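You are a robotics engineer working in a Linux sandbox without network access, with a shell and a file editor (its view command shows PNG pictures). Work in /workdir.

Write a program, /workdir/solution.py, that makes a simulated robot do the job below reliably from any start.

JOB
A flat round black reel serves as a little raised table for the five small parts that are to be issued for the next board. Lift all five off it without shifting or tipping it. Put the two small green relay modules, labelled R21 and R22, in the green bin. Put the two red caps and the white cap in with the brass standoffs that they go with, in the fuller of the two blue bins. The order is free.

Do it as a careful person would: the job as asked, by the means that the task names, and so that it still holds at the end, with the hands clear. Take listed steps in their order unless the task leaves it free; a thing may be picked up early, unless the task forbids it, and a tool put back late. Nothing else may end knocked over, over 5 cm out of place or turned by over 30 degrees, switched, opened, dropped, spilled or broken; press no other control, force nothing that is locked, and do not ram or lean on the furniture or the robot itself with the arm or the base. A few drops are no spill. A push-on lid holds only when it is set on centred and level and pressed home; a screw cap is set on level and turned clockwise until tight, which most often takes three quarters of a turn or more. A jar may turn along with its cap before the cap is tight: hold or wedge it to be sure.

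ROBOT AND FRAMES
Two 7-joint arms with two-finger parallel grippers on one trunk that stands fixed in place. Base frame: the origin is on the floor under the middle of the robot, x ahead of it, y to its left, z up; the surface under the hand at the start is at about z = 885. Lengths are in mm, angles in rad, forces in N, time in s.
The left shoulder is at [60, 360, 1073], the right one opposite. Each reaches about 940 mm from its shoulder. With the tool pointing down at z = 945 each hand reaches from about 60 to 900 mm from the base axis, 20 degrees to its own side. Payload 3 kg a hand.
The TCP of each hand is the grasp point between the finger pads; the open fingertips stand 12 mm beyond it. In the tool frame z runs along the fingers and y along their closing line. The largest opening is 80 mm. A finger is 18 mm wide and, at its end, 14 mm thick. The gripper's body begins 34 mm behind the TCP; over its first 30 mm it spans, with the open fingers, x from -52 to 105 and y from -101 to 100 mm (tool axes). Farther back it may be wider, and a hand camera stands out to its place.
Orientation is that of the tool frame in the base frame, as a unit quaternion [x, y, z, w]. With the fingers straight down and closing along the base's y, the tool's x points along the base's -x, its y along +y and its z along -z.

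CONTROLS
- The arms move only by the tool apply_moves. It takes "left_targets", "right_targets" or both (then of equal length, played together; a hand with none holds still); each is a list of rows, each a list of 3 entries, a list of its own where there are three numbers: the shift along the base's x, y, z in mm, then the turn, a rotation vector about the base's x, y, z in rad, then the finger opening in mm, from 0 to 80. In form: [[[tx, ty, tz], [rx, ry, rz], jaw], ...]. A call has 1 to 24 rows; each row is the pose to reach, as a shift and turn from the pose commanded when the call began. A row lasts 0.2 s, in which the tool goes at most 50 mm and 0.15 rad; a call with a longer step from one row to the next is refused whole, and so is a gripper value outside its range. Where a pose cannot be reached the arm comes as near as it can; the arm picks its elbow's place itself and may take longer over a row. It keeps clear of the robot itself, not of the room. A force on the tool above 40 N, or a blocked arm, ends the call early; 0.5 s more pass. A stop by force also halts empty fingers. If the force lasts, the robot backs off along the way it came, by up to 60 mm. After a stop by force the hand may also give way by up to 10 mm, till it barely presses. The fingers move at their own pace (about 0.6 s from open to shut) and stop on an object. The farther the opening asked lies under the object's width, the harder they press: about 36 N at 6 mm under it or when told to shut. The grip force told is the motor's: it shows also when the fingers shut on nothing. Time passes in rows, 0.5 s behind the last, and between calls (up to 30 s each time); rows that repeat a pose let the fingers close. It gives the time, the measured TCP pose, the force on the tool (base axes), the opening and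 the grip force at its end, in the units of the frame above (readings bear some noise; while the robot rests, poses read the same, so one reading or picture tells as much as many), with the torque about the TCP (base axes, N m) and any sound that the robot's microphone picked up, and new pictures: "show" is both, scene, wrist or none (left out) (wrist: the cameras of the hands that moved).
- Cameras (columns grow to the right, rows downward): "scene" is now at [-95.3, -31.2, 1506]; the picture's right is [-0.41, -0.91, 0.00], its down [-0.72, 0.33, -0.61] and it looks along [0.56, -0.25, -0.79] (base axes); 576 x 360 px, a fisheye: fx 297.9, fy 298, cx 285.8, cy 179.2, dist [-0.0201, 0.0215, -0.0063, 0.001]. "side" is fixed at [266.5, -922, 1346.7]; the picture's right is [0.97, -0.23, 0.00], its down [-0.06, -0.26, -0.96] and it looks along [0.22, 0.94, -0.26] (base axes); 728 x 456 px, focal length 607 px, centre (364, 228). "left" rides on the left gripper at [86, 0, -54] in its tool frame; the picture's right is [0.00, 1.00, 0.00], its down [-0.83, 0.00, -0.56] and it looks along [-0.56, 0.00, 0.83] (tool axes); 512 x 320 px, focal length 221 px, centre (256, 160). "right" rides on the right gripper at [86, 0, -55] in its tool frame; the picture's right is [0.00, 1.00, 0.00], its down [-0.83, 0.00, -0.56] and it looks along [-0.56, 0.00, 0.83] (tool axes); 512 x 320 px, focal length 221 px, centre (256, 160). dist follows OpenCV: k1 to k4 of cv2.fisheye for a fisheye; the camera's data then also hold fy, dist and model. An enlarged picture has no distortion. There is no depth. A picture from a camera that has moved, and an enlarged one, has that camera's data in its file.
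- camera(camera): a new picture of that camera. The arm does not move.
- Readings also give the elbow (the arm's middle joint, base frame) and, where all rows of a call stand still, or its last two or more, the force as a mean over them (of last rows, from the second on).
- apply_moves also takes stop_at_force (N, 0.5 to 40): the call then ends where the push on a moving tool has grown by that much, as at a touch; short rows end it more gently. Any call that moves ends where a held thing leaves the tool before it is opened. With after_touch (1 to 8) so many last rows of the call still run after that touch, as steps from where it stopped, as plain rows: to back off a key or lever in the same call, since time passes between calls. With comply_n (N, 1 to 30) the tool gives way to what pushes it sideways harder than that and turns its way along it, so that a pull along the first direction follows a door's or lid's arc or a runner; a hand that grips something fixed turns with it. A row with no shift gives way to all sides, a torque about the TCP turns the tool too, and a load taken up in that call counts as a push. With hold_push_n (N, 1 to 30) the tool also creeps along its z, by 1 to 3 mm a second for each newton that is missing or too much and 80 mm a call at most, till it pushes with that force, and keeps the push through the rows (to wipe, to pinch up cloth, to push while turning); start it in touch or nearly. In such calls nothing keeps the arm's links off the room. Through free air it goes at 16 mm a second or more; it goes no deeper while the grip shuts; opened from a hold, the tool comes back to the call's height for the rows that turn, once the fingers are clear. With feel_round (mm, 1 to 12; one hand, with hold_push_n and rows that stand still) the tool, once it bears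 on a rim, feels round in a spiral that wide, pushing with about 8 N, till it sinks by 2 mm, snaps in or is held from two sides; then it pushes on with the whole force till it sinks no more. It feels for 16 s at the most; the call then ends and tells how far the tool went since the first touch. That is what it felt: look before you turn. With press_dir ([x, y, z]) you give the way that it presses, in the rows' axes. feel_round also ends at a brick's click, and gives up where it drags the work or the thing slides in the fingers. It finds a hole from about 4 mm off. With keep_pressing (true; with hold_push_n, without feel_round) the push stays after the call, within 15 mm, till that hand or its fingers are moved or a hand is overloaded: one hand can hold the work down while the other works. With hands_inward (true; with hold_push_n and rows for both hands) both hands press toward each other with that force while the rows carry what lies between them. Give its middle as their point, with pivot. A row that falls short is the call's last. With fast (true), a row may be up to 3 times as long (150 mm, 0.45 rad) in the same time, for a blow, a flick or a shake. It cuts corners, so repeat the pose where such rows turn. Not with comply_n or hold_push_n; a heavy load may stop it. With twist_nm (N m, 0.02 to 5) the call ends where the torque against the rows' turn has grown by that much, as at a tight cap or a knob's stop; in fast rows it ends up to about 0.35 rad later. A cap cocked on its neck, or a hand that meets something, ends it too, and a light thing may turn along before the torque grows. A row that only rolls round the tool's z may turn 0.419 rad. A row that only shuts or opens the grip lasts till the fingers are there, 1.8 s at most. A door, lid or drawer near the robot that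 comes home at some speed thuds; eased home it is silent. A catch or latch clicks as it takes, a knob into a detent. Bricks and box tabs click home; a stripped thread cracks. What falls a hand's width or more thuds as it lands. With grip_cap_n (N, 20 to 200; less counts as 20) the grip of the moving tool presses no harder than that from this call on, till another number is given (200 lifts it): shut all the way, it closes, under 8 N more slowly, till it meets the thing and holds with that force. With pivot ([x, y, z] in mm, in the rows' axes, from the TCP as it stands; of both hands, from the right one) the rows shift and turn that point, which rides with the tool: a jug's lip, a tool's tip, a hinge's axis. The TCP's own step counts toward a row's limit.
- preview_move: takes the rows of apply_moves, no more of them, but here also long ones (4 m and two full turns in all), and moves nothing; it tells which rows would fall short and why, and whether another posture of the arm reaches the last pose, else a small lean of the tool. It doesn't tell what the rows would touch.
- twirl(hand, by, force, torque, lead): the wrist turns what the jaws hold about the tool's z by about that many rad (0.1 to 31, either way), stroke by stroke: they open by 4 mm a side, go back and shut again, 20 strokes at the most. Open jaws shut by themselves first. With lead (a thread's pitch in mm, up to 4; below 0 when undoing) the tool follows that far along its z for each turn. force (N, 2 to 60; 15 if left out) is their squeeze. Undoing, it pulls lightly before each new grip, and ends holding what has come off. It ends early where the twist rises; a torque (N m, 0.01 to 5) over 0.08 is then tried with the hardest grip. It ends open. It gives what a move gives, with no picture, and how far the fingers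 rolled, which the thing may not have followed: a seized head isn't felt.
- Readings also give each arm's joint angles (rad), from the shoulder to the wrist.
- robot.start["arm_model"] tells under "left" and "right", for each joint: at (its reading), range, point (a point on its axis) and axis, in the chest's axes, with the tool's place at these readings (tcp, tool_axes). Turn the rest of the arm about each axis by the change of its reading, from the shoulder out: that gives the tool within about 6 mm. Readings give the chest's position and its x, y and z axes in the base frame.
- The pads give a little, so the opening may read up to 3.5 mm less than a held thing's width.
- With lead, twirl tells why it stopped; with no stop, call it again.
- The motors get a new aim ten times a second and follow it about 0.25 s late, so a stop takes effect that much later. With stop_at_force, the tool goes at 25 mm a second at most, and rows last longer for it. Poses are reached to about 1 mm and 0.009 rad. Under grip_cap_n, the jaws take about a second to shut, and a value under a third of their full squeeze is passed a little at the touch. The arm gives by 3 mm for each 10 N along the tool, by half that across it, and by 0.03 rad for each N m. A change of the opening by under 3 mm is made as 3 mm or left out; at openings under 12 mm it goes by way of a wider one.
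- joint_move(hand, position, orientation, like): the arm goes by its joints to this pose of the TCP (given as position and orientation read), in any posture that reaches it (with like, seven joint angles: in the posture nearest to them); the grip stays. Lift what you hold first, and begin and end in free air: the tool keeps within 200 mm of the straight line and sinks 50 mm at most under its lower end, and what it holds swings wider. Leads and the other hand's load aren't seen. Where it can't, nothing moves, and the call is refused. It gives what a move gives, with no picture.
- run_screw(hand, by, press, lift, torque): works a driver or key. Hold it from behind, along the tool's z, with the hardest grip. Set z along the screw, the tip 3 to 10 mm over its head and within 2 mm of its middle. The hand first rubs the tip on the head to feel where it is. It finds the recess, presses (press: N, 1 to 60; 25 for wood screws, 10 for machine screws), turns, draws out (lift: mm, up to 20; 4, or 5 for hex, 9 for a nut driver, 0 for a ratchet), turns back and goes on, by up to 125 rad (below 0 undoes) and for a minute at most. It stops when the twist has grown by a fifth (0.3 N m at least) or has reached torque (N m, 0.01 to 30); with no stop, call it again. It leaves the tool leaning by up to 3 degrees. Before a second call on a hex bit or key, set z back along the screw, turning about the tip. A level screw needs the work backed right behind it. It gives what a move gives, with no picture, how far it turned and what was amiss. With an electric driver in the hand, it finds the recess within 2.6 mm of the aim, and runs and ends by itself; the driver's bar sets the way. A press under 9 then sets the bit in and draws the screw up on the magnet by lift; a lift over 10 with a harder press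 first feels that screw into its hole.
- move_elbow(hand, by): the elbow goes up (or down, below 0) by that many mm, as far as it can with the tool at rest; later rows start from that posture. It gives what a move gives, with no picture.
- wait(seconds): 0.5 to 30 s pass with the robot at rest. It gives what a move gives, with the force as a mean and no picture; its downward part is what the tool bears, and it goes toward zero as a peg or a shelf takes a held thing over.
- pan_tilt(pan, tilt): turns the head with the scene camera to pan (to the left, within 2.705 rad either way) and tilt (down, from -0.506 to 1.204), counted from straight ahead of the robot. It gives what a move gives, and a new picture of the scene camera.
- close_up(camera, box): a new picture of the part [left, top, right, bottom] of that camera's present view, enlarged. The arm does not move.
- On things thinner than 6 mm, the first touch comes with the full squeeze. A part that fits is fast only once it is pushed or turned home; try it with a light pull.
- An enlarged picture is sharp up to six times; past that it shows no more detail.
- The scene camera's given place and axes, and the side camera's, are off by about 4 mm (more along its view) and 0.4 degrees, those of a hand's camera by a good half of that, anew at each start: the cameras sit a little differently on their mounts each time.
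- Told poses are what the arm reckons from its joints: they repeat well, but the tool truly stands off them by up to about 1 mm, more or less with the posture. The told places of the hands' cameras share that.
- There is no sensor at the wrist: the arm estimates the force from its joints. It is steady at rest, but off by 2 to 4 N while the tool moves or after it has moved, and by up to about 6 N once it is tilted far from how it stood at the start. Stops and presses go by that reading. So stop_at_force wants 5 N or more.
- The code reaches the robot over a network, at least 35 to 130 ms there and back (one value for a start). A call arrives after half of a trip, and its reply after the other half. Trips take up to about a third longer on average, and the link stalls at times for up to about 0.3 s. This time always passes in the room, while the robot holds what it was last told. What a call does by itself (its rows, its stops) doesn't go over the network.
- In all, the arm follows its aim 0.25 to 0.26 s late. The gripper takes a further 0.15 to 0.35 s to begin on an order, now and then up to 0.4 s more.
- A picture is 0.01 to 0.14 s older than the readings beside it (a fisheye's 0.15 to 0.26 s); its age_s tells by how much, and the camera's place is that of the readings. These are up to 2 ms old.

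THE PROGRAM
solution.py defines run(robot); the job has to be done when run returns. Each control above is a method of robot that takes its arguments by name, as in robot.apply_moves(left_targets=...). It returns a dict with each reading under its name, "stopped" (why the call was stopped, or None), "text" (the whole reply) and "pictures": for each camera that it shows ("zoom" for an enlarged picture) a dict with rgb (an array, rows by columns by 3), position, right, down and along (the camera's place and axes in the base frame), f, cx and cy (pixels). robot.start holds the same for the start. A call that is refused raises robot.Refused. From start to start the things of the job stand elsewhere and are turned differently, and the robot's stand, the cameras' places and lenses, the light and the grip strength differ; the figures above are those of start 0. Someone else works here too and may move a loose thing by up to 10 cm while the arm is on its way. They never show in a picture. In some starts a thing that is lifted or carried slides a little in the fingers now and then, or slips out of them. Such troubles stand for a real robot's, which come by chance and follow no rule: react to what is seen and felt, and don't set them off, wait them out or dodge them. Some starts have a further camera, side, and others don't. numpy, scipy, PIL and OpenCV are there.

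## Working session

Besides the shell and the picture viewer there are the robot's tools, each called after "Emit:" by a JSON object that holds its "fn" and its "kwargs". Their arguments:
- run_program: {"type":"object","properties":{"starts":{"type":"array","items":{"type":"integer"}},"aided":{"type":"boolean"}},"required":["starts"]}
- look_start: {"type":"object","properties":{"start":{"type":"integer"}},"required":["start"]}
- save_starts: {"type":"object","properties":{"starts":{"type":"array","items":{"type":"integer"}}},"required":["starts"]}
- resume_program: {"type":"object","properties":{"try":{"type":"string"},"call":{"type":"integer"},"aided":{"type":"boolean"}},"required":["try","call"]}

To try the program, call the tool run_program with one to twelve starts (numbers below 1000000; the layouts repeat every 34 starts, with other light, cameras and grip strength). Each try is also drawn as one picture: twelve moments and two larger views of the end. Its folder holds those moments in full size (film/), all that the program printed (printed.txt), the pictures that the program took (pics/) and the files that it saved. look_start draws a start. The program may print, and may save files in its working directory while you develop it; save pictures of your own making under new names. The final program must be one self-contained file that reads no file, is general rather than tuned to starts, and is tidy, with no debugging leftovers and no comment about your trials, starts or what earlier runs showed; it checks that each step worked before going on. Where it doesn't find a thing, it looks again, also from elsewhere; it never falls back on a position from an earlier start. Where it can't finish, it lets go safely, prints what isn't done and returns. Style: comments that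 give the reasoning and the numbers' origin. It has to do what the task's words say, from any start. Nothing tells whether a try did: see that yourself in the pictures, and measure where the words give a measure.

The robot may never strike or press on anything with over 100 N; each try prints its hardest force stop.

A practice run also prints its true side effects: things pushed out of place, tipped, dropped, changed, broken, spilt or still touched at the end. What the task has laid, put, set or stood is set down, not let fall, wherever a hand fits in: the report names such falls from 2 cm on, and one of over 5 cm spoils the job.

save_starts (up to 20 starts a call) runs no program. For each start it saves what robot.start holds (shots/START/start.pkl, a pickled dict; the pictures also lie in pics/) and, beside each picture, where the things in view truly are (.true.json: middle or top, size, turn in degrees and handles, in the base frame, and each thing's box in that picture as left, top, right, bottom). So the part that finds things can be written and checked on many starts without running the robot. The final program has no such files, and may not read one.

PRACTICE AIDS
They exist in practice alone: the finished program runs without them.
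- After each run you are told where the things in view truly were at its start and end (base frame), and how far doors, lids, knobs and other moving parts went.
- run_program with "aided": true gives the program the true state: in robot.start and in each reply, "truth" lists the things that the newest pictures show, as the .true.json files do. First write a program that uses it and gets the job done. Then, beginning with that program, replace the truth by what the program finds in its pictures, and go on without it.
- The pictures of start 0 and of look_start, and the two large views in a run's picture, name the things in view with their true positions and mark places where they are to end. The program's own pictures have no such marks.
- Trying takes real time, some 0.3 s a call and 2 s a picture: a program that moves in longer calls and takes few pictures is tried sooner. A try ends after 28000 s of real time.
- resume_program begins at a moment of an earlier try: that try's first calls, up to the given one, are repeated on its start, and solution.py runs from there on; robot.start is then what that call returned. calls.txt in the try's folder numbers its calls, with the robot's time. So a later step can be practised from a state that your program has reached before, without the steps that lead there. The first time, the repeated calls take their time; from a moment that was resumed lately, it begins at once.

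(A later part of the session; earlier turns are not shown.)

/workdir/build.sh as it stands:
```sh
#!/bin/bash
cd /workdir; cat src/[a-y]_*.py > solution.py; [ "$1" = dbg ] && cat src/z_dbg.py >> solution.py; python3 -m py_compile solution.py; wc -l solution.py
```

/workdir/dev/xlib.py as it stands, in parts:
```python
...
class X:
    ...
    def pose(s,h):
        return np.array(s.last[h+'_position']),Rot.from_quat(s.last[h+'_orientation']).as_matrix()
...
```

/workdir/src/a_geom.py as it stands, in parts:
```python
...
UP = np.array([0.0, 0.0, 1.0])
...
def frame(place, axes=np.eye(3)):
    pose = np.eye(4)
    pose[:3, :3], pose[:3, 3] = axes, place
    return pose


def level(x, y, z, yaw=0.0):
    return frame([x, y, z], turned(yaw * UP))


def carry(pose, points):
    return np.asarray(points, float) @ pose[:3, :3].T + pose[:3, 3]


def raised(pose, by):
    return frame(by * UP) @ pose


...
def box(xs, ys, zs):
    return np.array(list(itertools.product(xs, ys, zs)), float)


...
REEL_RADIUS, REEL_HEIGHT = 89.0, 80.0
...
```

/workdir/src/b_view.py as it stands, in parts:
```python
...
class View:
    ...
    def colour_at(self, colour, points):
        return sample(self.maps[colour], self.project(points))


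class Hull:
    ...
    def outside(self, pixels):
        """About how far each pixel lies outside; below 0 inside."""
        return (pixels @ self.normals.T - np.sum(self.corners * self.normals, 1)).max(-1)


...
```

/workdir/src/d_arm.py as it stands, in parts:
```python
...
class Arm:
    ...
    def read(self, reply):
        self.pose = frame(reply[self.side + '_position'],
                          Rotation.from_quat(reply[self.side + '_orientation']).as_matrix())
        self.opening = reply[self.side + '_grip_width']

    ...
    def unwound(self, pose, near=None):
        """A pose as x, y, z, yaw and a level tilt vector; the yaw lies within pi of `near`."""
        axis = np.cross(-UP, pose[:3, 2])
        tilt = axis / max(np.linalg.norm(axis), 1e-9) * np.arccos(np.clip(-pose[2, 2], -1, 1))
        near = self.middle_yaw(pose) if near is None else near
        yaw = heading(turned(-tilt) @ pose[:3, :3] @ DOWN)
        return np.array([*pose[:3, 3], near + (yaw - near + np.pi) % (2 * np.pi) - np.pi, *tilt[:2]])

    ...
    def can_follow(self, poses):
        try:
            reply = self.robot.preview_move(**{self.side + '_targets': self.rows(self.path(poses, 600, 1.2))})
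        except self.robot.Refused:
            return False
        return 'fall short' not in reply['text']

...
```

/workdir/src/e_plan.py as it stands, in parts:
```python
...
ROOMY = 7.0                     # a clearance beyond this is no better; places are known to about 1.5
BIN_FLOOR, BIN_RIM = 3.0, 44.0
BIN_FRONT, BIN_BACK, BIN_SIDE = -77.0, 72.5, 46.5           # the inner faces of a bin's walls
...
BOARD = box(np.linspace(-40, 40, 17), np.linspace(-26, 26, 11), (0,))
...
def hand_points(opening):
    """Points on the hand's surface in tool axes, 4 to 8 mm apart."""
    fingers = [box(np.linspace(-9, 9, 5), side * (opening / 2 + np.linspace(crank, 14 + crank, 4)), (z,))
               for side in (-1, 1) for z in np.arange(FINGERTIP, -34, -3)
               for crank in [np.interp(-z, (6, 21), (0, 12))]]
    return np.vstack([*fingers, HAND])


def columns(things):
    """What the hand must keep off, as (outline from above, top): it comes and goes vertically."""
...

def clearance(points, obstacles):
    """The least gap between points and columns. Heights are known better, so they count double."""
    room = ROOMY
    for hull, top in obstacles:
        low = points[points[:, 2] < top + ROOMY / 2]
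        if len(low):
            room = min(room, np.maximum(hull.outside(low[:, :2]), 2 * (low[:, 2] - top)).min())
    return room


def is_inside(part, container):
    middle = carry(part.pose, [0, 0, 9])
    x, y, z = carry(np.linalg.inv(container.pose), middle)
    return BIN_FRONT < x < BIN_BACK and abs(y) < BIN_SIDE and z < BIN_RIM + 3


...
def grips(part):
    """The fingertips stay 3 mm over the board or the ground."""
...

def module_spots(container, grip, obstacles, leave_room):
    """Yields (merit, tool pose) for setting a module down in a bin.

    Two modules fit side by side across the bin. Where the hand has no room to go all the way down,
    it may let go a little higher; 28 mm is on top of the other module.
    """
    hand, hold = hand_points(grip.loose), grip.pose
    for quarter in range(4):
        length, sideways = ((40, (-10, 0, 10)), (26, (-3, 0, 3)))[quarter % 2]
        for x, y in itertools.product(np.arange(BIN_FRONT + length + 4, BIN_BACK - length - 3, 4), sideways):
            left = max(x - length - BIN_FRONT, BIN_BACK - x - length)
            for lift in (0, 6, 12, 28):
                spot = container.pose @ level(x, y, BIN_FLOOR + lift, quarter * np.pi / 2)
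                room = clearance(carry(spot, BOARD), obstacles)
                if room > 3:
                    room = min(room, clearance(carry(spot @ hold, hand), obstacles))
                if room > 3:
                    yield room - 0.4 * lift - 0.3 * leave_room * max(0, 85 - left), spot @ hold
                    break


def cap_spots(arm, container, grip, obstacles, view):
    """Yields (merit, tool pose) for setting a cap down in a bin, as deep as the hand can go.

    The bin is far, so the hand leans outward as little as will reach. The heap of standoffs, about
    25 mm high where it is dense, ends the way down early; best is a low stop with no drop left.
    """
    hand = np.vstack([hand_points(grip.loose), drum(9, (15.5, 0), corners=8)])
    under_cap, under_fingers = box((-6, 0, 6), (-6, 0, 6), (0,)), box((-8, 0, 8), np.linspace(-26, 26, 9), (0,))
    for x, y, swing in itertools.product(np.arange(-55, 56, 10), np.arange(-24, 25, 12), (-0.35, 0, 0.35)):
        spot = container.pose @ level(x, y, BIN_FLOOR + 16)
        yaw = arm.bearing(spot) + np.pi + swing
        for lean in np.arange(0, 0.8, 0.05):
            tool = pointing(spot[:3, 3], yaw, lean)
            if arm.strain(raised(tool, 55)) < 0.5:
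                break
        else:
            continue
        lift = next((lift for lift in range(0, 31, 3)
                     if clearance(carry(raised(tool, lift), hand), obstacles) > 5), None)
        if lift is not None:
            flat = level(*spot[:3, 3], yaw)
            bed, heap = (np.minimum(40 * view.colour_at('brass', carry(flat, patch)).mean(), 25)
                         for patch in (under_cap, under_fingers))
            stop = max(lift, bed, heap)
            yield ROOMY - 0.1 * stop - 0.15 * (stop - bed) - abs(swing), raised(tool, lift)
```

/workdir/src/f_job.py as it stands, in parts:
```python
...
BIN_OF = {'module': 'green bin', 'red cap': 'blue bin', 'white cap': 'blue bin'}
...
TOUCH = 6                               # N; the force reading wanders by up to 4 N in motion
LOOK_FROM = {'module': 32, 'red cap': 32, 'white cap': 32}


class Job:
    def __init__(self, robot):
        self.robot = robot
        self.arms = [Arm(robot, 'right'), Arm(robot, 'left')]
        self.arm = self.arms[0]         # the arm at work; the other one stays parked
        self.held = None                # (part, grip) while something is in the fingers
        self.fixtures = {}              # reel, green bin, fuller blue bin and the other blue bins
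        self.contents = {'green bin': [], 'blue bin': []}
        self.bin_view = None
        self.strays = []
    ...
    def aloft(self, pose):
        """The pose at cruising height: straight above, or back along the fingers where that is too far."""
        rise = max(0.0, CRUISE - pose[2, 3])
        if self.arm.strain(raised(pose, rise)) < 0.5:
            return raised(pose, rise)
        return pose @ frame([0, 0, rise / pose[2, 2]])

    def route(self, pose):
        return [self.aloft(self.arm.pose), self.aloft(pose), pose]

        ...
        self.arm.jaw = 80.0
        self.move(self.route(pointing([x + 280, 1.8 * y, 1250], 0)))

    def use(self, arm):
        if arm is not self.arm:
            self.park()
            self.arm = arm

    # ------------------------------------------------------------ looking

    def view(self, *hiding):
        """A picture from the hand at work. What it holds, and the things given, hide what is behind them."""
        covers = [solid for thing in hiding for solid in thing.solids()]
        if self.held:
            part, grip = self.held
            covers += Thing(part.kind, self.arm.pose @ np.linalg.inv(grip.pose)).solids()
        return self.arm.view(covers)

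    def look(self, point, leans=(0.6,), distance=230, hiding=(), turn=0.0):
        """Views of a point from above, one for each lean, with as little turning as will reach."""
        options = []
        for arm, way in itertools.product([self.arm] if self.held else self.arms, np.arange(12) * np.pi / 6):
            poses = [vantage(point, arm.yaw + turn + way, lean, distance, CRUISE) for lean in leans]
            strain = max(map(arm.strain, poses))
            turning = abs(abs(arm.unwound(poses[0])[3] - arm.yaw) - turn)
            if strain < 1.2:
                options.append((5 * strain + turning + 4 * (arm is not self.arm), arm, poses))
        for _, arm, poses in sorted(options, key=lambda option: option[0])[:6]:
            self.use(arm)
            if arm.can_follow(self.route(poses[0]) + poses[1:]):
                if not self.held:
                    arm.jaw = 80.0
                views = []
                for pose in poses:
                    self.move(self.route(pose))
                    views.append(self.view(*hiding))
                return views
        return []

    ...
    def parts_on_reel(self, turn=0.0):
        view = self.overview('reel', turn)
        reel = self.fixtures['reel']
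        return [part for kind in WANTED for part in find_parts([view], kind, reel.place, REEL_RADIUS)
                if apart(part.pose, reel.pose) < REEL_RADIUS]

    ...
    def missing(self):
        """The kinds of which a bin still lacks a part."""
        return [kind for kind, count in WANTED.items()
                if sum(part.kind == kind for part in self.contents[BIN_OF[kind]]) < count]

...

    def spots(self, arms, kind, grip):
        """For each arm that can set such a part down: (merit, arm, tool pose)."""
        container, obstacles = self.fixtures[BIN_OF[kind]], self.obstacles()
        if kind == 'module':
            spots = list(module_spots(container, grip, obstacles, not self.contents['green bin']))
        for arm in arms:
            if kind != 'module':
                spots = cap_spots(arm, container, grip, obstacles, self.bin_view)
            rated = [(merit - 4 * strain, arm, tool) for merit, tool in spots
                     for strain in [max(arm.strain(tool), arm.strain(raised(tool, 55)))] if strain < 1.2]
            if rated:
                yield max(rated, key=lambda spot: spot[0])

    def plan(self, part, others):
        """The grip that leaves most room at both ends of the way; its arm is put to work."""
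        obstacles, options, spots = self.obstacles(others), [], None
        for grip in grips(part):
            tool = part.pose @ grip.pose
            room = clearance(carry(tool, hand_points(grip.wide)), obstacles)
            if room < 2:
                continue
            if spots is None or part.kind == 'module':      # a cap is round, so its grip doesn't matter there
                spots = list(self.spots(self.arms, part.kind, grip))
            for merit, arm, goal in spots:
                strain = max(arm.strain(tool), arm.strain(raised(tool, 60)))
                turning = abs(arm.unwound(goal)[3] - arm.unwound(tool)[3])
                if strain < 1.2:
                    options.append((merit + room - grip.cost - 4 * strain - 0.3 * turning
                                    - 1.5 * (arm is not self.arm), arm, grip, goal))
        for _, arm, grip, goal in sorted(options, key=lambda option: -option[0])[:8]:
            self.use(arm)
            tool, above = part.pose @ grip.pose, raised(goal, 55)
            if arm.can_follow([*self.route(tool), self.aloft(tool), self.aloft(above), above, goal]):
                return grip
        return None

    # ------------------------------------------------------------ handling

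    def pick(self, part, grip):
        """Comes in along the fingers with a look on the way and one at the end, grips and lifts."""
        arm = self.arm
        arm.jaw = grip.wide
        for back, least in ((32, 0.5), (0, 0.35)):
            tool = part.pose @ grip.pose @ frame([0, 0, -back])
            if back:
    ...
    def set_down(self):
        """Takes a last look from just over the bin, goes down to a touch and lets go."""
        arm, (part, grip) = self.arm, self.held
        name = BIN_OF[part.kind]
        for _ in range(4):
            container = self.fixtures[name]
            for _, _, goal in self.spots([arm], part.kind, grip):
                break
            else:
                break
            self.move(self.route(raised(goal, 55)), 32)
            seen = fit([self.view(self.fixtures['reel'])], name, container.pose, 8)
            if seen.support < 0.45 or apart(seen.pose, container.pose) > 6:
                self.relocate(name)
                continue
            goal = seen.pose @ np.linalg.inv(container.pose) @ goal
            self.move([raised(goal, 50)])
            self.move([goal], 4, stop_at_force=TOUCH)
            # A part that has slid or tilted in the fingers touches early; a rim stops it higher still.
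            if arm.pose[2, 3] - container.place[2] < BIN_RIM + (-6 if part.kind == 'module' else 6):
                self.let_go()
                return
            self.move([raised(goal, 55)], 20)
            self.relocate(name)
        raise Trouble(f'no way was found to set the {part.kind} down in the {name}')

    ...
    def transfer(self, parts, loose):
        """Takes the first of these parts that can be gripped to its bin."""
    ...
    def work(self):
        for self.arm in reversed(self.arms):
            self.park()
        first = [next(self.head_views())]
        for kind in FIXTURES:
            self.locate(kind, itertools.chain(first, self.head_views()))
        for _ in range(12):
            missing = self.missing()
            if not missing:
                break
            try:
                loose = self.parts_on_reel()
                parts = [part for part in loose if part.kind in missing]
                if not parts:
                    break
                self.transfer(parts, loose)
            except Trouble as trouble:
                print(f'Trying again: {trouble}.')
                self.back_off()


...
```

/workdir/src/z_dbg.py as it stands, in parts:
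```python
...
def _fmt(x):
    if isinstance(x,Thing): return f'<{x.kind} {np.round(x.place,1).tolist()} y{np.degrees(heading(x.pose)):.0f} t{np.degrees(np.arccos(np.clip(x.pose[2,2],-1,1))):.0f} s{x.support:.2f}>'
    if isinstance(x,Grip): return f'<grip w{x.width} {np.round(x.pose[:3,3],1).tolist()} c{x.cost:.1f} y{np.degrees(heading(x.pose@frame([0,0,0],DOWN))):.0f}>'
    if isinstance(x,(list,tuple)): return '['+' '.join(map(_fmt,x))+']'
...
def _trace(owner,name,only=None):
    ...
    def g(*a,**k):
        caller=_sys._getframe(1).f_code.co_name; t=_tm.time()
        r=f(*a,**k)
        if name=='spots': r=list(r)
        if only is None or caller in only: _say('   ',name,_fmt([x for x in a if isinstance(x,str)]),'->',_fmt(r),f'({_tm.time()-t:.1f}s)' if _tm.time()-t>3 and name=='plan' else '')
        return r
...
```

View /workdir/dev/t.png

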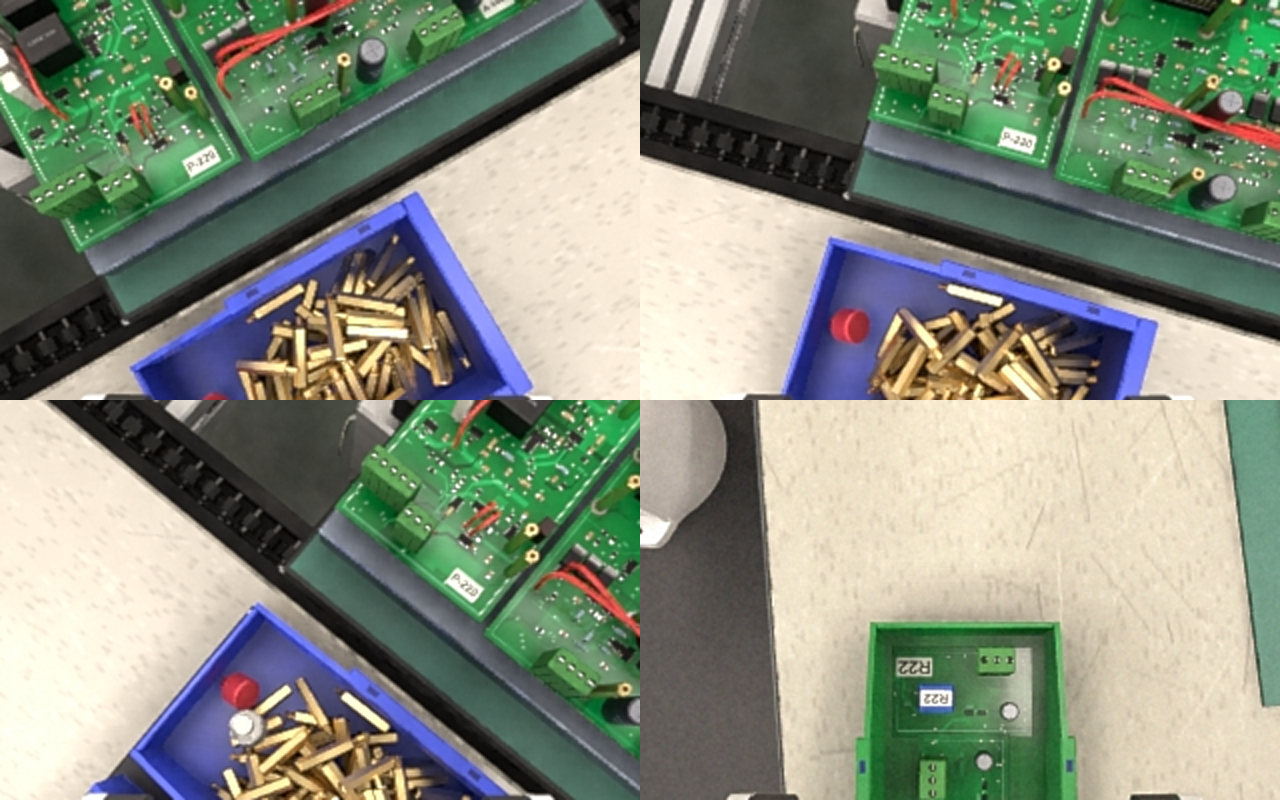

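```bash
cd /workdir && python3 - <<'E'
import re
p='src/e_plan.py'; s=open(p).read()
a=s.index('def clearance('); b=s.index('def is_inside')
s=s[:a]+'''def clearance(points, obstacles):
    """The least gap between each set of points and the columns. Heights are known better and count double."""
    x, y, z = np.ascontiguousarray(points.reshape(-1, 3).T)
    gaps = np.full(len(x), ROOMY)
    for hull, top in obstacles:
        (left, near), (right, far) = hull.corners.min(0) - ROOMY, hull.corners.max(0) + ROOMY
        at = np.flatnonzero((z < top + ROOMY / 2) & (x > left) & (x < right) & (y > near) & (y < far))
        gaps[at] = np.minimum(gaps[at], np.maximum(hull.outside(np.c_[x[at], y[at]]), 2 * (z[at] - top)))
    return gaps.reshape(points.shape[:-1]).min(-1)


'''+s[b:]
a=s.index('def module_spots('); b=s.index('def cap_spots')
s=s[:a]+'''def module_spots(container, grip, obstacles, reel, first):
    """Yields (merit, tool pose) for setting a module down: the best at each end of the bin, for each turn.

    Two modules fit side by side across the bin. The first leaves 68 mm free, at the end away from
    the reel if it can, where the hand has most room. Where the hand can't go all the way down, it
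    may let go a little higher; 28 mm is on top of the other module.
    """
    body = np.vstack([BOARD, carry(grip.pose, hand_points(grip.loose))])
    body = body[body[:, 2] < REEL_HEIGHT + 30]                  # nothing stands higher
    for quarter in range(4):
        length, sideways = ((40, (-10, 0, 10)), (26, (-3, 0, 3)))[quarter % 2]
        places = box(np.arange(BIN_FRONT + length + 4, BIN_BACK - length - 3, 4), sideways, (0, 6, 12, 28))
        spot = container.pose @ level(0, 0, BIN_FLOOR, quarter * np.pi / 2)
        shifts = places @ container.pose[:3, :3].T
        room = clearance(carry(spot, body) + shifts[:, None], obstacles)
        merit = room - 0.4 * places[:, 2]
        if first:
            free = np.maximum(places[:, 0] - BIN_FRONT, BIN_BACK - places[:, 0]) - length
            outward = container.place - reel.place
            merit -= 0.5 * np.maximum(68 - free, 0) + 0.03 * shifts[:, :2] @ outward[:2] / np.hypot(*outward[:2])
        for end in (places[:, 0] < 0, places[:, 0] >= 0):
            best = np.argmax(np.where(end & (room > 3), merit, -np.inf))
            if end[best] and room[best] > 3:
                yield merit[best], frame(shifts[best]) @ spot @ grip.pose


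'''+s[b:]
old=s[s.index('        lift = next((lift for lift'):]
new='''        free = clearance(carry(tool, hand) + lifts[:, None, None] * UP, obstacles) > 5
        if free.any():
            lift, flat = lifts[free.argmax()], level(*spot[:3, 3], yaw)
            bed, heap = (np.minimum(40 * view.colour_at('brass', carry(flat, patch)).mean(), 25)
                         for patch in (under_cap, under_fingers))
            stop = max(lift, bed, heap)
            yield ROOMY - 0.1 * stop - 0.3 * (stop - bed) - abs(swing), raised(tool, lift)
'''
s=s.replace(old,new)
s=s.replace("    for x, y, swing in itertools.product(np.arange(-55","    lifts = np.arange(0, 31, 3)\n    for x, y, swing in itertools.product(np.arange(-55")
open(p,'w').write(s)

p='src/f_job.py'; s=open(p).read()
s=s.replace("LOOK_FROM = {'module': 32, 'red cap': 32, 'white cap': 32}\n","")
a=s.index('    def spots('); b=s.index('    # ------------------------------------------------------------ handling')
s=s[:a]+'''    def spots(self, arms, kind, grip):
        """Where these arms can set such a part down, as (merit, arm, tool pose), the best first."""
        container, obstacles, rated = self.fixtures[BIN_OF[kind]], self.obstacles(), []
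        if kind == 'module':
            spots = list(module_spots(container, grip, obstacles, self.fixtures['reel'],
                                      not self.contents['green bin']))
        for arm in arms:
            if kind != 'module':
                spots = sorted(cap_spots(arm, container, grip, obstacles, self.bin_view), key=by_merit)[:6]
            rated += [(merit - 4 * strain, arm, tool) for merit, tool in spots
                      for strain in [max(arm.strain(tool), arm.strain(raised(tool, 55)))] if strain < 1.2]
        return sorted(rated, key=by_merit)

    def plan(self, part, others):
        """The grip that leaves most room at both ends of the way; its arm is put to work."""
        obstacles, options, spots = self.obstacles(others), [], None
        for grip in grips(part):
            tool = part.pose @ grip.pose
            room = clearance(carry(tool, hand_points(grip.wide)), obstacles)
            if room < 2:
                continue
            if spots is None or part.kind == 'module':      # a cap is round, so its grip doesn't matter there
                spots = self.spots(self.arms, part.kind, grip)
            for merit, arm, goal in spots:
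                strain = max(arm.strain(tool), arm.strain(raised(tool, 60)))
                turning = abs(arm.unwound(goal)[3] - arm.unwound(tool)[3])
                if strain < 1.2:
                    options.append((merit + room - grip.cost - 4 * strain - 0.3 * turning, arm, grip, goal))
        for _, arm, grip, goal in self.in_turn(options, 1.5, 20):
            tool, above = part.pose @ grip.pose, raised(goal, 55)
            if arm.can_follow([*self.route(tool), self.aloft(tool), self.aloft(above), above, goal]):
                return grip
        return None

'''+s[b:]
s=s.replace('''    # ------------------------------------------------------------ looking
''','''    def in_turn(self, options, change, limit):
        """Yields the best (merit, arm, ...) options with that arm put to work; changing arms costs merit."""
        for _ in range(min(limit, len(options))):
            options.sort(key=lambda option: option[0] - change * (option[1] is not self.arm))
            self.use(options[-1][1])
            yield options.pop()

    # ------------------------------------------------------------ looking
''')
s=s.replace('''                options.append((5 * strain + turning + 4 * (arm is not self.arm), arm, poses))
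        for _, arm, poses in sorted(options, key=lambda option: option[0])[:6]:
            self.use(arm)
''','''                options.append((-5 * strain - turning, arm, poses))
        for _, arm, poses in self.in_turn(options, 4, 8):
''')
s=s.replace('''            for _, _, goal in self.spots([arm], part.kind, grip):
                break
            else:
                break
''','''            goal = next((tool for _, _, tool in self.spots([arm], part.kind, grip)
                         if arm.can_follow([*self.route(raised(tool, 55)), tool])), None)
            if goal is None:
                break
''')
s=s.replace('''class Job:
''','''def by_merit(option):
    return -option[0]


class Job:
''')
s=s.replace('''            missing = self.missing()
            if not missing:
                break
            try:
                loose = self.parts_on_reel()
                parts = [part for part in loose if part.kind in missing]
                if not parts:
                    break
                self.transfer(parts, loose)
''','''            try:
                loose = self.parts_on_reel()
                if not loose:
                    break
                self.transfer(loose, loose)
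''')
open(p,'w').write(s)
p='src/z_dbg.py'; s=open(p).read()
s=s.replace("_fmt(r),f'","_fmt(r[:2] if name=='spots' else r),f'")
open(p,'w').write(s)
E
./build.sh dbg
```

```text
1028 solution.py
```

Emit:
{"fn": "run_program", "kwargs": {"starts": [14,11,19,6,21,29,7,22], "aided": true}}

```text
start 14: the program ran to its end; ended at 216 s after 134 calls; force stops 0; side effects: none; picture: runs/014_start14/film.png
truly, at the start (base frame, mm): relay module middle [405.0, -3.0, 977.0], turned -90.0 degrees; green pass bin top [382.0, 88.0, 888.0], turned 178.0 degrees; relay module middle [405.0, -97.0, 977.0], turned -90.0 degrees; red dust cap middle [325.0, 10.0, 974.0], turned -90.0 degrees; main standoff bin top [861.0, -64.0, 916.0], turned -90.0 degrees; white dust cap middle [300.0, -50.0, 974.0], turned -90.0 degrees; red dust cap middle [325.0, -110.0, 974.0], turned -90.0 degrees; component reel middle [370.0, -50.0, 958.0], turned -90.0 degrees; amber standoff driver middle [573.0, -220.0, 913.0], turned 180.0 degrees; front left spare board standoff middle [634.0, -453.0, 917.0], turned to 0.0 degrees (shut 0.0, open 1440.0); left edge near spare board standoff middle [726.0, -392.0, 914.0], turned to 1440.0 degrees (shut 0.0, open 1440.0); second row left spare board standoff middle [684.0, -448.0, 914.0], turned to 1440.0 degrees (shut 0.0, open 1440.0); left edge far spare board standoff middle [767.0, -392.0, 914.0], turned to 1440.0 degrees (shut 0.0, open 1440.0); third row left spare board standoff middle [734.0, -450.0, 914.0], turned to 1440.0 degrees (shut 0.0, open 1440.0); driver spindle middle [555.0, -106.0, 916.0], slid to -0.0 (shut 0.0, open 8.0); second row middle spare board standoff middle [661.0, -536.0, 914.0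], turned to 1440.0 degrees (shut 0.0, open 1440.0)
truly, at the end (base frame, mm): relay module middle [358.0, 89.0, 900.0], turned 88.0 degrees; green pass bin top [382.0, 88.0, 888.0], turned 178.0 degrees; relay module middle [417.0, 88.0, 900.0], turned 89.0 degrees; red dust cap middle [858.0, -28.0, 933.0], turned -93.0 degrees; main standoff bin top [861.0, -64.0, 916.0], turned -90.0 degrees; white dust cap middle [839.0, -71.0, 944.0], turned -96.0 degrees; red dust cap middle [883.0, -48.0, 937.0], turned -120.0 degrees; component reel middle [370.0, -50.0, 958.0], turned -90.0 degrees; route card middle [520.0, 700.0, 886.0], turned -90.0 degrees; orange driver cord middle [557.0, -689.0, 892.0]; antistatic brush middle [540.0, 480.0, 902.0], turned -80.0 degrees; front right spare board standoff middle [631.0, -608.0, 917.0], turned to 0.0 degrees (shut 0.0, open 1440.0)
truly, parts that move: front left spare board standoff turns from 0 (shut) to 1440 (open) degrees: 0 at the start, 0 to 0 on the way, 0 at the end; left edge near spare board standoff turns from 0 (shut) to 1440 (open) degrees: 1440 at the start, 1440 to 1440 on the way, 1440 at the end; second row left spare board standoff turns from 0 (shut) to 1440 (open) degrees: 1440 at the start, 1440 to 1440 on the way, 1440 at the end; left edge far spare board standoff turns from 0 (shut) to 1440 (open) degrees: 1440 at the start, 1440 to 1440 on the way, 1440 at the end; third row left spare board standoff turns from 0 (shut) to 1440 (open) degrees: 1440 at the start, 1440 to 1440 on the way, 1440 at the end; driver spindle slides from 0 (shut) to 8 (open) mm: -0 at the start, -0 to -0 on the way, -0 at the end; second row middle spare board standoff turns from 0 (shut) to 1440 (open) degrees: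 1440 at the start, 1440 to 1440 on the way, 1440 at the end; front right spare board standoff turns from 0 (shut) to 1440 (open) degrees: 0 at the start, 0 to 0 on the way, 0 at the end
Not done: []

start 11: the program ran to its end; ended at 387 s after 682 calls; force stops 0; side effects: none; picture: runs/014_start11/film.png
truly, at the start (base frame, mm): relay module middle [355.0, -53.0, 977.0], turned -90.0 degrees; green pass bin top [302.0, 62.0, 888.0], turned 178.0 degrees; relay module middle [355.0, -147.0, 977.0], turned -90.0 degrees; red dust cap middle [275.0, -40.0, 974.0], turned -90.0 degrees; main standoff bin top [811.0, -114.0, 916.0], turned -90.0 degrees; white dust cap middle [250.0, -100.0, 974.0], turned -90.0 degrees; red dust cap middle [275.0, -160.0, 974.0], turned -90.0 degrees; component reel middle [320.0, -100.0, 958.0], turned -90.0 degrees; front left spare board standoff middle [584.0, -503.0, 917.0], turned to 0.0 degrees (shut 0.0, open 1440.0); green pass bin middle [301.0, 62.0, 907.0], turned 178.0 degrees; second row left spare board standoff middle [634.0, -498.0, 914.0], turned to 1440.0 degrees (shut 0.0, open 1440.0); left edge near spare board standoff middle [676.0, -442.0, 914.0], turned to 1440.0 degrees (shut 0.0, open 1440.0); amber standoff driver middle [523.0, -270.0, 913.0], turned -180.0 degrees; third row left spare board standoff middle [684.0, -500.0, 914.0], turned to 1440.0 degrees (shut 0.0, open 1440.0); left edge far spare board standoff middle [717.0, -442.0, 914.0], turned to 1440.0 degrees (shut 0.0, open 1440.0); second row middle spare board standoff middle [611.0, -586.0, 914.0], turned to 1440.0 degrees (shut 0.0, open 1440.0)
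truly, at the end (base frame, mm): relay module middle [339.0, 61.0, 900.0], turned -92.0 degrees; green pass bin top [302.0, 62.0, 888.0], turned 178.0 degrees; relay module middle [283.0, 65.0, 900.0], turned -92.0 degrees; red dust cap middle [275.0, -41.0, 974.0], turned -90.0 degrees; main standoff bin top [811.0, -114.0, 916.0], turned -90.0 degrees; white dust cap middle [251.0, -99.0, 974.0], turned -90.0 degrees; red dust cap middle [276.0, -159.0, 974.0], turned -86.0 degrees; component reel middle [320.0, -100.0, 958.0], turned -90.0 degrees; route card middle [470.0, 650.0, 886.0], turned -90.0 degrees; orange driver cord middle [507.0, -739.0, 892.0]; front right spare board standoff middle [581.0, -657.0, 917.0], turned to 0.0 degrees (shut 0.0, open 1440.0); rubber stamp middle [600.0, 690.0, 924.0], turned -90.0 degrees; antistatic brush middle [490.0, 430.0, 902.0], turned -80.0 degrees; ink pad middle [590.0, 560.0, 893.0], turned -90.0 degrees; front left spare board standoff middle [584.0, -503.0, 917.0], turned to 0.0 degrees (shut 0.0, open 1440.0)
truly, parts that move: front left spare board standoff turns from 0 (shut) to 1440 (open) degrees: 0 at the start, 0 to 0 on the way, 0 at the end; second row left spare board standoff turns from 0 (shut) to 1440 (open) degrees: 1440 at the start, 1440 to 1440 on the way, 1440 at the end; left edge near spare board standoff turns from 0 (shut) to 1440 (open) degrees: 1440 at the start, 1440 to 1440 on the way, 1440 at the end; third row left spare board standoff turns from 0 (shut) to 1440 (open) degrees: 1440 at the start, 1440 to 1440 on the way, 1440 at the end; left edge far spare board standoff turns from 0 (shut) to 1440 (open) degrees: 1440 at the start, 1440 to 1440 on the way, 1440 at the end;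 second row middle spare board standoff turns from 0 (shut) to 1440 (open) degrees: 1440 at the start, 1440 to 1440 on the way, 1440 at the end; front right spare board standoff turns from 0 (shut) to 1440 (open) degrees: 0 at the start, 0 to 0 on the way, 0 at the end; hexagon socket turns from 0 (shut) to 360 (open) degrees: 0 at the start, 0 to 0 on the way, 0 at the end
Trying again: no way was found to set the module down in the green bin.
Trying again: the blue bin was not found.
Trying again: no part can be gripped as they lie.
Trying again: no part can be gripped as they lie.
Trying again: no part can be gripped as they lie.
Trying again: no part can be gripped as they lie.
Trying again: no part can be gripped as they lie.
Trying again: no part can be gripped as they lie.
Trying again: no part can be gripped as they lie.
Trying again: no part can be gripped as they lie.
Not done: ['red cap', 'white cap']

start 19: the program ran to its end; ended at 225 s after 138 calls; force stops 0; side effects: none; picture: runs/014_start19/film.png
truly, at the start (base frame, mm): relay module middle [355.0, -53.0, 977.0], turned -90.0 degrees; green pass bin top [301.0, 64.0, 888.0], turned -94.0 degrees; relay module middle [355.0, -147.0, 977.0], turned -90.0 degrees; red dust cap middle [275.0, -40.0, 974.0], turned -90.0 degrees; main standoff bin top [811.0, -114.0, 916.0], turned -90.0 degrees; white dust cap middle [250.0, -100.0, 974.0], turned -90.0 degrees; red dust cap middle [275.0, -160.0, 974.0], turned -90.0 degrees; component reel middle [320.0, -100.0, 958.0], turned -90.0 degrees; amber standoff driver middle [523.0, -270.0, 913.0], turned -180.0 degrees; steel screw middle [530.0, 20.0, 891.0], turned -5.0 degrees; steel screw middle [508.0, 20.0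, 891.0], turned -29.0 degrees; steel screw middle [487.0, 20.0, 891.0], turned -53.0 degrees; grey screw dish middle [510.0, -1.0, 892.0], turned -90.0 degrees; steel screw middle [529.0, -17.0, 891.0], turned 7.0 degrees; steel screw middle [507.0, -16.0, 891.0], turned -17.0 degrees; steel screw middle [486.0, -16.0, 891.0], turned -41.0 degrees
truly, at the end (base frame, mm): relay module middle [296.0, 43.0, 900.0], turned -5.0 degrees; green pass bin top [301.0, 64.0, 888.0], turned -94.0 degrees; relay module middle [303.0, 96.0, 900.0], turned -3.0 degrees; red dust cap middle [786.0, -148.0, 940.0], turned -85.0 degrees; main standoff bin top [811.0, -114.0, 916.0], turned -90.0 degrees; white dust cap middle [805.0, -78.0, 936.0], turned -85.0 degrees; red dust cap middle [836.0, -80.0, 931.0], turned -92.0 degrees; component reel middle [320.0, -100.0, 958.0], turned -90.0 degrees; route card middle [470.0, 650.0, 886.0], turned -90.0 degrees; orange driver cord middle [507.0, -739.0, 892.0]; front right spare board standoff middle [581.0, -657.0, 917.0], turned to 0.0 degrees (shut 0.0, open 1440.0); rubber stamp middle [600.0, 690.0, 924.0], turned -90.0 degrees; antistatic brush middle [490.0, 430.0, 902.0], turned -80.0 degrees; ink pad middle [590.0, 560.0, 893.0], turned -90.0 degrees; second row middle spare board standoff middle [611.0, -586.0, 914.0], turned to 1440.0 degrees (shut 0.0, open 1440.0); front left spare board standoff middle [584.0, -503.0, 917.0], turned to 0.0 degrees (shut 0.0, open 1440.0)
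truly, parts that move: driver spindle slides from 0 (shut) to 8 (open) mm: -0 at the start, -0 to -0 on the way, -0 at the end; hexagon socket turns from 0 (shut) to 360 (open) degrees: 0 at the start, 0 to 0 on the way, 0 at the end; front left spare board standoff turns from 0 (shut) to 1440 (open) degrees: 0 at the start, 0 to 0 on the way, 0 at the end; front right spare board standoff turns from 0 (shut) to 1440 (open) degrees: 0 at the start, 0 to 0 on the way, 0 at the end; second row middle spare board standoff turns from 0 (shut) to 1440 (open) degrees: 1440 at the start, 1440 to 1440 on the way, 1440 at the end
Trying again: the red cap is not where it was.
Not done: []

start 6: the program ran to its end; ended at 37 s after 23 calls; force stops 0; side effects: none; picture: runs/014_start6/film.png
truly, at the start (base frame, mm): relay module middle [455.0, -53.0, 977.0], turned -90.0 degrees; green pass bin top [461.0, 73.0, 888.0], turned -153.0 degrees; relay module middle [455.0, -147.0, 977.0], turned -90.0 degrees; red dust cap middle [375.0, -40.0, 974.0], turned -90.0 degrees; main standoff bin top [911.0, -114.0, 916.0], turned -90.0 degrees; white dust cap middle [350.0, -100.0, 974.0], turned -90.0 degrees; red dust cap middle [375.0, -160.0, 974.0], turned -90.0 degrees; component reel middle [420.0, -100.0, 958.0], turned -90.0 degrees; freshly soldered board middle [640.0, 200.0, 890.0], turned -90.0 degrees; steel screw middle [618.0, -9.0, 891.0], turned -53.0 degrees; steel screw middle [639.0, -9.0, 891.0], turned -29.0 degrees; steel screw middle [661.0, -9.0, 891.0], turned -5.0 degrees; green pass bin middle [460.0, 72.0, 907.0], turned -153.0 degrees; grey screw dish middle [641.0, -30.0, 892.0], turned -90.0 degrees; steel screw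 middle [617.0, -45.0, 891.0], turned -41.0 degrees; steel screw middle [638.0, -45.0, 891.0], turned -17.0 degrees
truly, at the end (base frame, mm): relay module middle [455.0, -53.0, 977.0], turned -90.0 degrees; green pass bin top [461.0, 73.0, 888.0], turned -153.0 degrees; relay module middle [455.0, -147.0, 977.0], turned -90.0 degrees; red dust cap middle [375.0, -40.0, 974.0], turned -90.0 degrees; main standoff bin top [911.0, -114.0, 916.0], turned -90.0 degrees; white dust cap middle [350.0, -100.0, 974.0], turned -90.0 degrees; red dust cap middle [375.0, -160.0, 974.0], turned -90.0 degrees; component reel middle [420.0, -100.0, 958.0], turned -90.0 degrees; route card middle [570.0, 650.0, 886.0], turned -90.0 degrees
truly, parts that move: front left spare board standoff turns from 0 (shut) to 1440 (open) degrees: 0 at the start, 0 to 0 on the way, 0 at the end; left edge near spare board standoff turns from 0 (shut) to 1440 (open) degrees: 1440 at the start, 1440 to 1440 on the way, 1440 at the end; second row middle spare board standoff turns from 0 (shut) to 1440 (open) degrees: 1440 at the start, 1440 to 1440 on the way, 1440 at the end; third row left spare board standoff turns from 0 (shut) to 1440 (open) degrees: 1440 at the start, 1440 to 1440 on the way, 1440 at the end; driver spindle slides from 0 (shut) to 8 (open) mm: -0 at the start, -0 to -0 on the way, -0 at the end; left edge far spare board standoff turns from 0 (shut) to 1440 (open) degrees: 1440 at the start, 1440 to 1440 on the way, 1440 at the end; hexagon socket turns from 0 (shut) to 360 (open) degrees: 0 at the start, 0 to 0 on the way, 0 at the end
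Giving up: the blue bin was not found.
Not done: ['module', 'red cap', 'white cap']

start 21: the program ran to its end; ended at 273 s after 646 calls; force stops 0; side effects: none; picture: runs/014_start21/film.png
truly, at the start (base frame, mm): relay module middle [355.0, -3.0, 977.0], turned -90.0 degrees; green pass bin top [283.0, 120.0, 888.0], turned 90.0 degrees; relay module middle [355.0, -97.0, 977.0], turned -90.0 degrees; red dust cap middle [275.0, 10.0, 974.0], turned -90.0 degrees; main standoff bin top [811.0, -64.0, 916.0], turned -90.0 degrees; white dust cap middle [250.0, -50.0, 974.0], turned -90.0 degrees; red dust cap middle [275.0, -110.0, 974.0], turned -90.0 degrees; component reel middle [320.0, -50.0, 958.0], turned -90.0 degrees; freshly soldered board middle [540.0, 250.0, 890.0], turned -90.0 degrees; amber standoff driver middle [523.0, -220.0, 913.0], turned 180.0 degrees; brass standoff middle [665.0, -86.0, 923.0], turned -152.0 degrees; left edge near spare board standoff middle [676.0, -392.0, 914.0], turned to 1440.0 degrees (shut 0.0, open 1440.0); brass standoff middle [696.0, -94.0, 919.0], turned -30.0 degrees; brass standoff middle [669.0, -68.0, 925.0], turned 65.0 degrees; brass standoff middle [669.0, -78.0, 919.0], turned -62.0 degrees; driver spindle middle [505.0, -106.0, 916.0], slid to -0.0 (shut 0.0, open 8.0)
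truly, at the end (base frame, mm): relay module middle [282.0, 153.0, 900.0], turned 180.0 degrees; green pass bin top [283.0, 120.0, 888.0], turned 90.0 degrees; relay module middle [282.0, 91.0, 901.0], turned -90.0 degrees; red dust cap middle [275.0, 10.0, 974.0], turned -90.0 degrees; white dust cap middle [250.0, -50.0, 974.0], turned -90.0 degrees; red dust cap middle [275.0, -110.0, 974.0], turned -90.0 degrees; component reel middle [320.0, -50.0, 958.0], turned -90.0 degrees; route card middle [470.0, 700.0, 886.0], turned -90.0 degrees; orange driver cord middle [507.0, -689.0, 892.0]; front right spare board standoff middle [581.0, -608.0, 917.0], turned to 0.0 degrees (shut 0.0, open 1440.0); antistatic brush middle [490.0, 480.0, 902.0], turned -80.0 degrees; ink pad middle [590.0, 610.0, 893.0], turned -90.0 degrees; rubber stamp middle [600.0, 740.0, 924.0], turned -90.0 degrees; conveyor main switch middle [691.0, 620.0, 975.0], turned to 45.0 degrees (shut -45.0, open 45.0); second row right spare board standoff middle [634.0, -606.0, 914.0], turned to 1440.0 degrees (shut 0.0, open 1440.0)
truly, parts that move: left edge near spare board standoff turns from 0 (shut) to 1440 (open) degrees: 1440 at the start, 1440 to 1440 on the way, 1440 at the end; driver spindle slides from 0 (shut) to 8 (open) mm: -0 at the start, -0 to -0 on the way, -0 at the end; second row middle spare board standoff turns from 0 (shut) to 1440 (open) degrees: 1440 at the start, 1440 to 1440 on the way, 1440 at the end; conveyor main switch turns from -45 (shut) to 45 (open) degrees: 45 at the start, 45 to 45 on the way, 45 at the end; second row right spare board standoff turns from 0 (shut) to 1440 (open) degrees: 1440 at the start, 1440 to 1440 on the way, 1440 at the end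; hexagon socket turns from 0 (shut) to 360 (open) degrees: 0 at the start, 0 to 0 on the way, 0 at the end; front right spare board standoff turns from 0 (shut) to 1440 (open) degrees: 0 at the start, 0 to 0 on the way, 0 at the end
Trying again: the module slipped out of the fingers.
Trying again: no part can be gripped as they lie.
Trying again: no part can be gripped as they lie.
Trying again: no part can be gripped as they lie.
Trying again: no part can be gripped as they lie.
Trying again: no part can be gripped as they lie.
Trying again: no part can be gripped as they lie.
Trying again: no part can be gripped as they lie.
Trying again: no part can be gripped as they lie.
Trying again: no part can be gripped as they lie.
Not done: ['red cap', 'white cap']

start 29: the program ran to its end; ended at 40 s after 23 calls; force stops 0; side effects: none; picture: runs/014_start29/film.png
truly, at the start (base frame, mm): relay module middle [405.0, -3.0, 977.0], turned -90.0 degrees; green pass bin top [374.0, 126.0, 888.0], turned -128.0 degrees; relay module middle [405.0, -97.0, 977.0], turned -90.0 degrees; red dust cap middle [325.0, 10.0, 974.0], turned -90.0 degrees; main standoff bin top [861.0, -64.0, 916.0], turned -90.0 degrees; white dust cap middle [300.0, -50.0, 974.0], turned -90.0 degrees; red dust cap middle [325.0, -110.0, 974.0], turned -90.0 degrees; component reel middle [370.0, -50.0, 958.0], turned -90.0 degrees; bowl controller plug middle [886.0, 440.0, 1100.0], turned -90.0 degrees; amber standoff driver middle [573.0, -220.0, 913.0], turned 180.0 degrees; freshly soldered board middle [590.0, 250.0, 890.0], turned -90.0 degrees; bowl controller cord middle [860.0, 465.0, 1027.0]; driver spindle middle [555.0, -106.0, 916.0], slid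 to -0.0 (shut 0.0, open 8.0); feed rate dial middle [741.0, 442.0, 928.0], turned to -45.0 degrees (shut -45.0, open 45.0); hexagon socket middle [555.0, -81.0, 916.0], turned to 0.0 degrees (shut 0.0, open 360.0); steel screw middle [618.0, 40.0, 891.0], turned -5.0 degrees
truly, at the end (base frame, mm): relay module middle [405.0, -3.0, 977.0], turned -90.0 degrees; green pass bin top [374.0, 126.0, 888.0], turned -128.0 degrees; relay module middle [405.0, -97.0, 977.0], turned -90.0 degrees; red dust cap middle [325.0, 10.0, 974.0], turned -90.0 degrees; main standoff bin top [861.0, -64.0, 916.0], turned -90.0 degrees; white dust cap middle [300.0, -50.0, 974.0], turned -90.0 degrees; red dust cap middle [325.0, -110.0, 974.0], turned -90.0 degrees; component reel middle [370.0, -50.0, 958.0], turned -90.0 degrees; route card middle [520.0, 700.0, 886.0], turned -90.0 degrees; orange driver cord middle [557.0, -689.0, 892.0]; antistatic brush middle [540.0, 480.0, 902.0], turned -80.0 degrees; front right spare board standoff middle [631.0, -608.0, 917.0], turned to 0.0 degrees (shut 0.0, open 1440.0)
truly, parts that move: driver spindle slides from 0 (shut) to 8 (open) mm: -0 at the start, -0 to -0 on the way, -0 at the end; feed rate dial turns from -45 (shut) to 45 (open) degrees: -45 at the start, -45 to -45 on the way, -45 at the end; hexagon socket turns from 0 (shut) to 360 (open) degrees: 0 at the start, 0 to 0 on the way, 0 at the end; front left spare board standoff turns from 0 (shut) to 1440 (open) degrees: 0 at the start, 0 to 0 on the way, 0 at the end; left edge near spare board standoff turns from 0 (shut) to 1440 (open) degrees: 1440 at the start, 1440 to 1440 on the way, 1440 at the end; front right spare board standoff turns from 0 (shut)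 to 1440 (open) degrees: 0 at the start, 0 to 0 on the way, 0 at the end
Giving up: the blue bin was not found.
Not done: ['module', 'red cap', 'white cap']

start 7: the program ran to its end; ended at 511 s after 365 calls; force stops 0; side effects: none; picture: runs/014_start7/film.png
truly, at the start (base frame, mm): relay module middle [355.0, -3.0, 977.0], turned -90.0 degrees; green pass bin top [287.0, 384.0, 888.0], turned 91.0 degrees; relay module middle [355.0, -97.0, 977.0], turned -90.0 degrees; red dust cap middle [275.0, 10.0, 974.0], turned -90.0 degrees; main standoff bin top [811.0, -64.0, 916.0], turned -90.0 degrees; white dust cap middle [250.0, -50.0, 974.0], turned -90.0 degrees; red dust cap middle [275.0, -110.0, 974.0], turned -90.0 degrees; component reel middle [320.0, -50.0, 958.0], turned -90.0 degrees; bowl controller plug middle [836.0, 440.0, 1100.0], turned -90.0 degrees; freshly soldered board middle [540.0, 250.0, 890.0], turned -90.0 degrees; bowl controller cord middle [810.0, 465.0, 1027.0]; feed rate dial middle [691.0, 442.0, 928.0], turned to -45.0 degrees (shut -45.0, open 45.0); bowl feeder switch middle [695.0, 500.0, 927.0], turned to -12.0 degrees (shut -12.0, open 12.0); driver spindle middle [505.0, -106.0, 916.0], slid to -0.0 (shut 0.0, open 8.0); amber standoff driver middle [523.0, -220.0, 913.0], turned 180.0 degrees; hexagon socket middle [505.0, -81.0, 916.0], turned to 0.0 degrees (shut 0.0, open 360.0)
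truly, at the end (base frame, mm): relay module middle [289.0, 343.0, 900.0], turned 1.0 degrees; green pass bin top [287.0, 384.0, 888.0], turned 91.0 degrees; relay module middle [297.0, 402.0, 901.0], turned -87.0 degrees; red dust cap middle [847.0, -16.0, 925.0], turned -62.0 degrees; main standoff bin top [811.0, -64.0, 916.0], turned -90.0 degrees; white dust cap middle [808.0, -26.0, 935.0], turned -97.0 degrees; red dust cap middle [846.0, 2.0, 925.0], turned 95.0 degrees; component reel middle [320.0, -50.0, 958.0], turned -90.0 degrees; route card middle [470.0, 700.0, 886.0], turned -90.0 degrees; orange driver cord middle [507.0, -689.0, 892.0]; front right spare board standoff middle [581.0, -608.0, 917.0], turned to 0.0 degrees (shut 0.0, open 1440.0); antistatic brush middle [490.0, 480.0, 902.0], turned -80.0 degrees; ink pad middle [590.0, 610.0, 893.0], turned -90.0 degrees; rubber stamp middle [600.0, 740.0, 924.0], turned -90.0 degrees; green pass bin middle [287.0, 385.0, 907.0], turned 91.0 degrees; second row middle spare board standoff middle [611.0, -536.0, 914.0], turned to 1440.0 degrees (shut 0.0, open 1440.0)
truly, parts that move: feed rate dial turns from -45 (shut) to 45 (open) degrees: -45 at the start, -45 to -45 on the way, -45 at the end; bowl feeder switch turns from -12 (shut) to 12 (open) degrees: -12 at the start, -12 to -12 on the way, -12 at the end; driver spindle slides from 0 (shut) to 8 (open) mm: -0 at the start, -0 to -0 on the way, -0 at the end; hexagon socket turns from 0 (shut) to 360 (open) degrees: 0 at the start, 0 to 0 on the way, 0 at the end; front right spare board standoff turns from 0 (shut) to 1440 (open) degrees: 0 at the start, 0 to 0 on the way, 0 at the end; second row middle spare board standoff turns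 from 0 (shut) to 1440 (open) degrees: 1440 at the start, 1440 to 1440 on the way, 1440 at the end; conveyor main switch turns from -45 (shut) to 45 (open) degrees: 45 at the start, 45 to 45 on the way, 45 at the end
Trying again: the green bin was not found.
Trying again: the green bin was not found.
Trying again: the green bin was not found.
Trying again: the green bin was not found.
Trying again: the green bin was not found.
Trying again: the green bin was not found.
Not done: []

start 22: the program ran to its end; ended at 40 s after 24 calls; force stops 0; side effects: none; picture: runs/014_start22/film.png
truly, at the start (base frame, mm): relay module middle [455.0, -3.0, 977.0], turned -90.0 degrees; green pass bin top [468.0, 211.0, 888.0], turned 114.0 degrees; relay module middle [455.0, -97.0, 977.0], turned -90.0 degrees; red dust cap middle [375.0, 10.0, 974.0], turned -90.0 degrees; main standoff bin top [911.0, -64.0, 916.0], turned -90.0 degrees; white dust cap middle [350.0, -50.0, 974.0], turned -90.0 degrees; red dust cap middle [375.0, -110.0, 974.0], turned -90.0 degrees; component reel middle [420.0, -50.0, 958.0], turned -90.0 degrees; amber standoff driver middle [623.0, -220.0, 913.0], turned 180.0 degrees; driver spindle middle [605.0, -106.0, 916.0], slid to -0.0 (shut 0.0, open 8.0); hexagon socket middle [605.0, -81.0, 916.0], turned to 0.0 degrees (shut 0.0, open 360.0); green pass bin middle [468.0, 212.0, 907.0], turned 114.0 degrees; freshly soldered board middle [640.0, 250.0, 890.0], turned -90.0 degrees; brass standoff middle [765.0, -86.0, 923.0], turned -152.0 degrees; left edge near spare board standoff middle [776.0, -392.0, 914.0], turned to 1440.0 degrees (shut 0.0, open 1440.0); brass standoff middle [769.0, -68.0, 925.0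], turned 65.0 degrees
truly, at the end (base frame, mm): relay module middle [455.0, -3.0, 977.0], turned -90.0 degrees; green pass bin top [468.0, 211.0, 888.0], turned 114.0 degrees; relay module middle [455.0, -97.0, 977.0], turned -90.0 degrees; red dust cap middle [375.0, 10.0, 974.0], turned -90.0 degrees; main standoff bin top [911.0, -64.0, 916.0], turned -90.0 degrees; white dust cap middle [350.0, -50.0, 974.0], turned -90.0 degrees; red dust cap middle [375.0, -110.0, 974.0], turned -90.0 degrees; component reel middle [420.0, -50.0, 958.0], turned -90.0 degrees; route card middle [570.0, 700.0, 886.0], turned -90.0 degrees; orange driver cord middle [607.0, -689.0, 892.0]
truly, parts that move: driver spindle slides from 0 (shut) to 8 (open) mm: -0 at the start, -0 to -0 on the way, -0 at the end; hexagon socket turns from 0 (shut) to 360 (open) degrees: 0 at the start, 0 to 0 on the way, 0 at the end; left edge near spare board standoff turns from 0 (shut) to 1440 (open) degrees: 1440 at the start, 1440 to 1440 on the way, 1440 at the end
Giving up: the blue bin was not found.
Not done: ['module', 'red cap', 'white cap']
```

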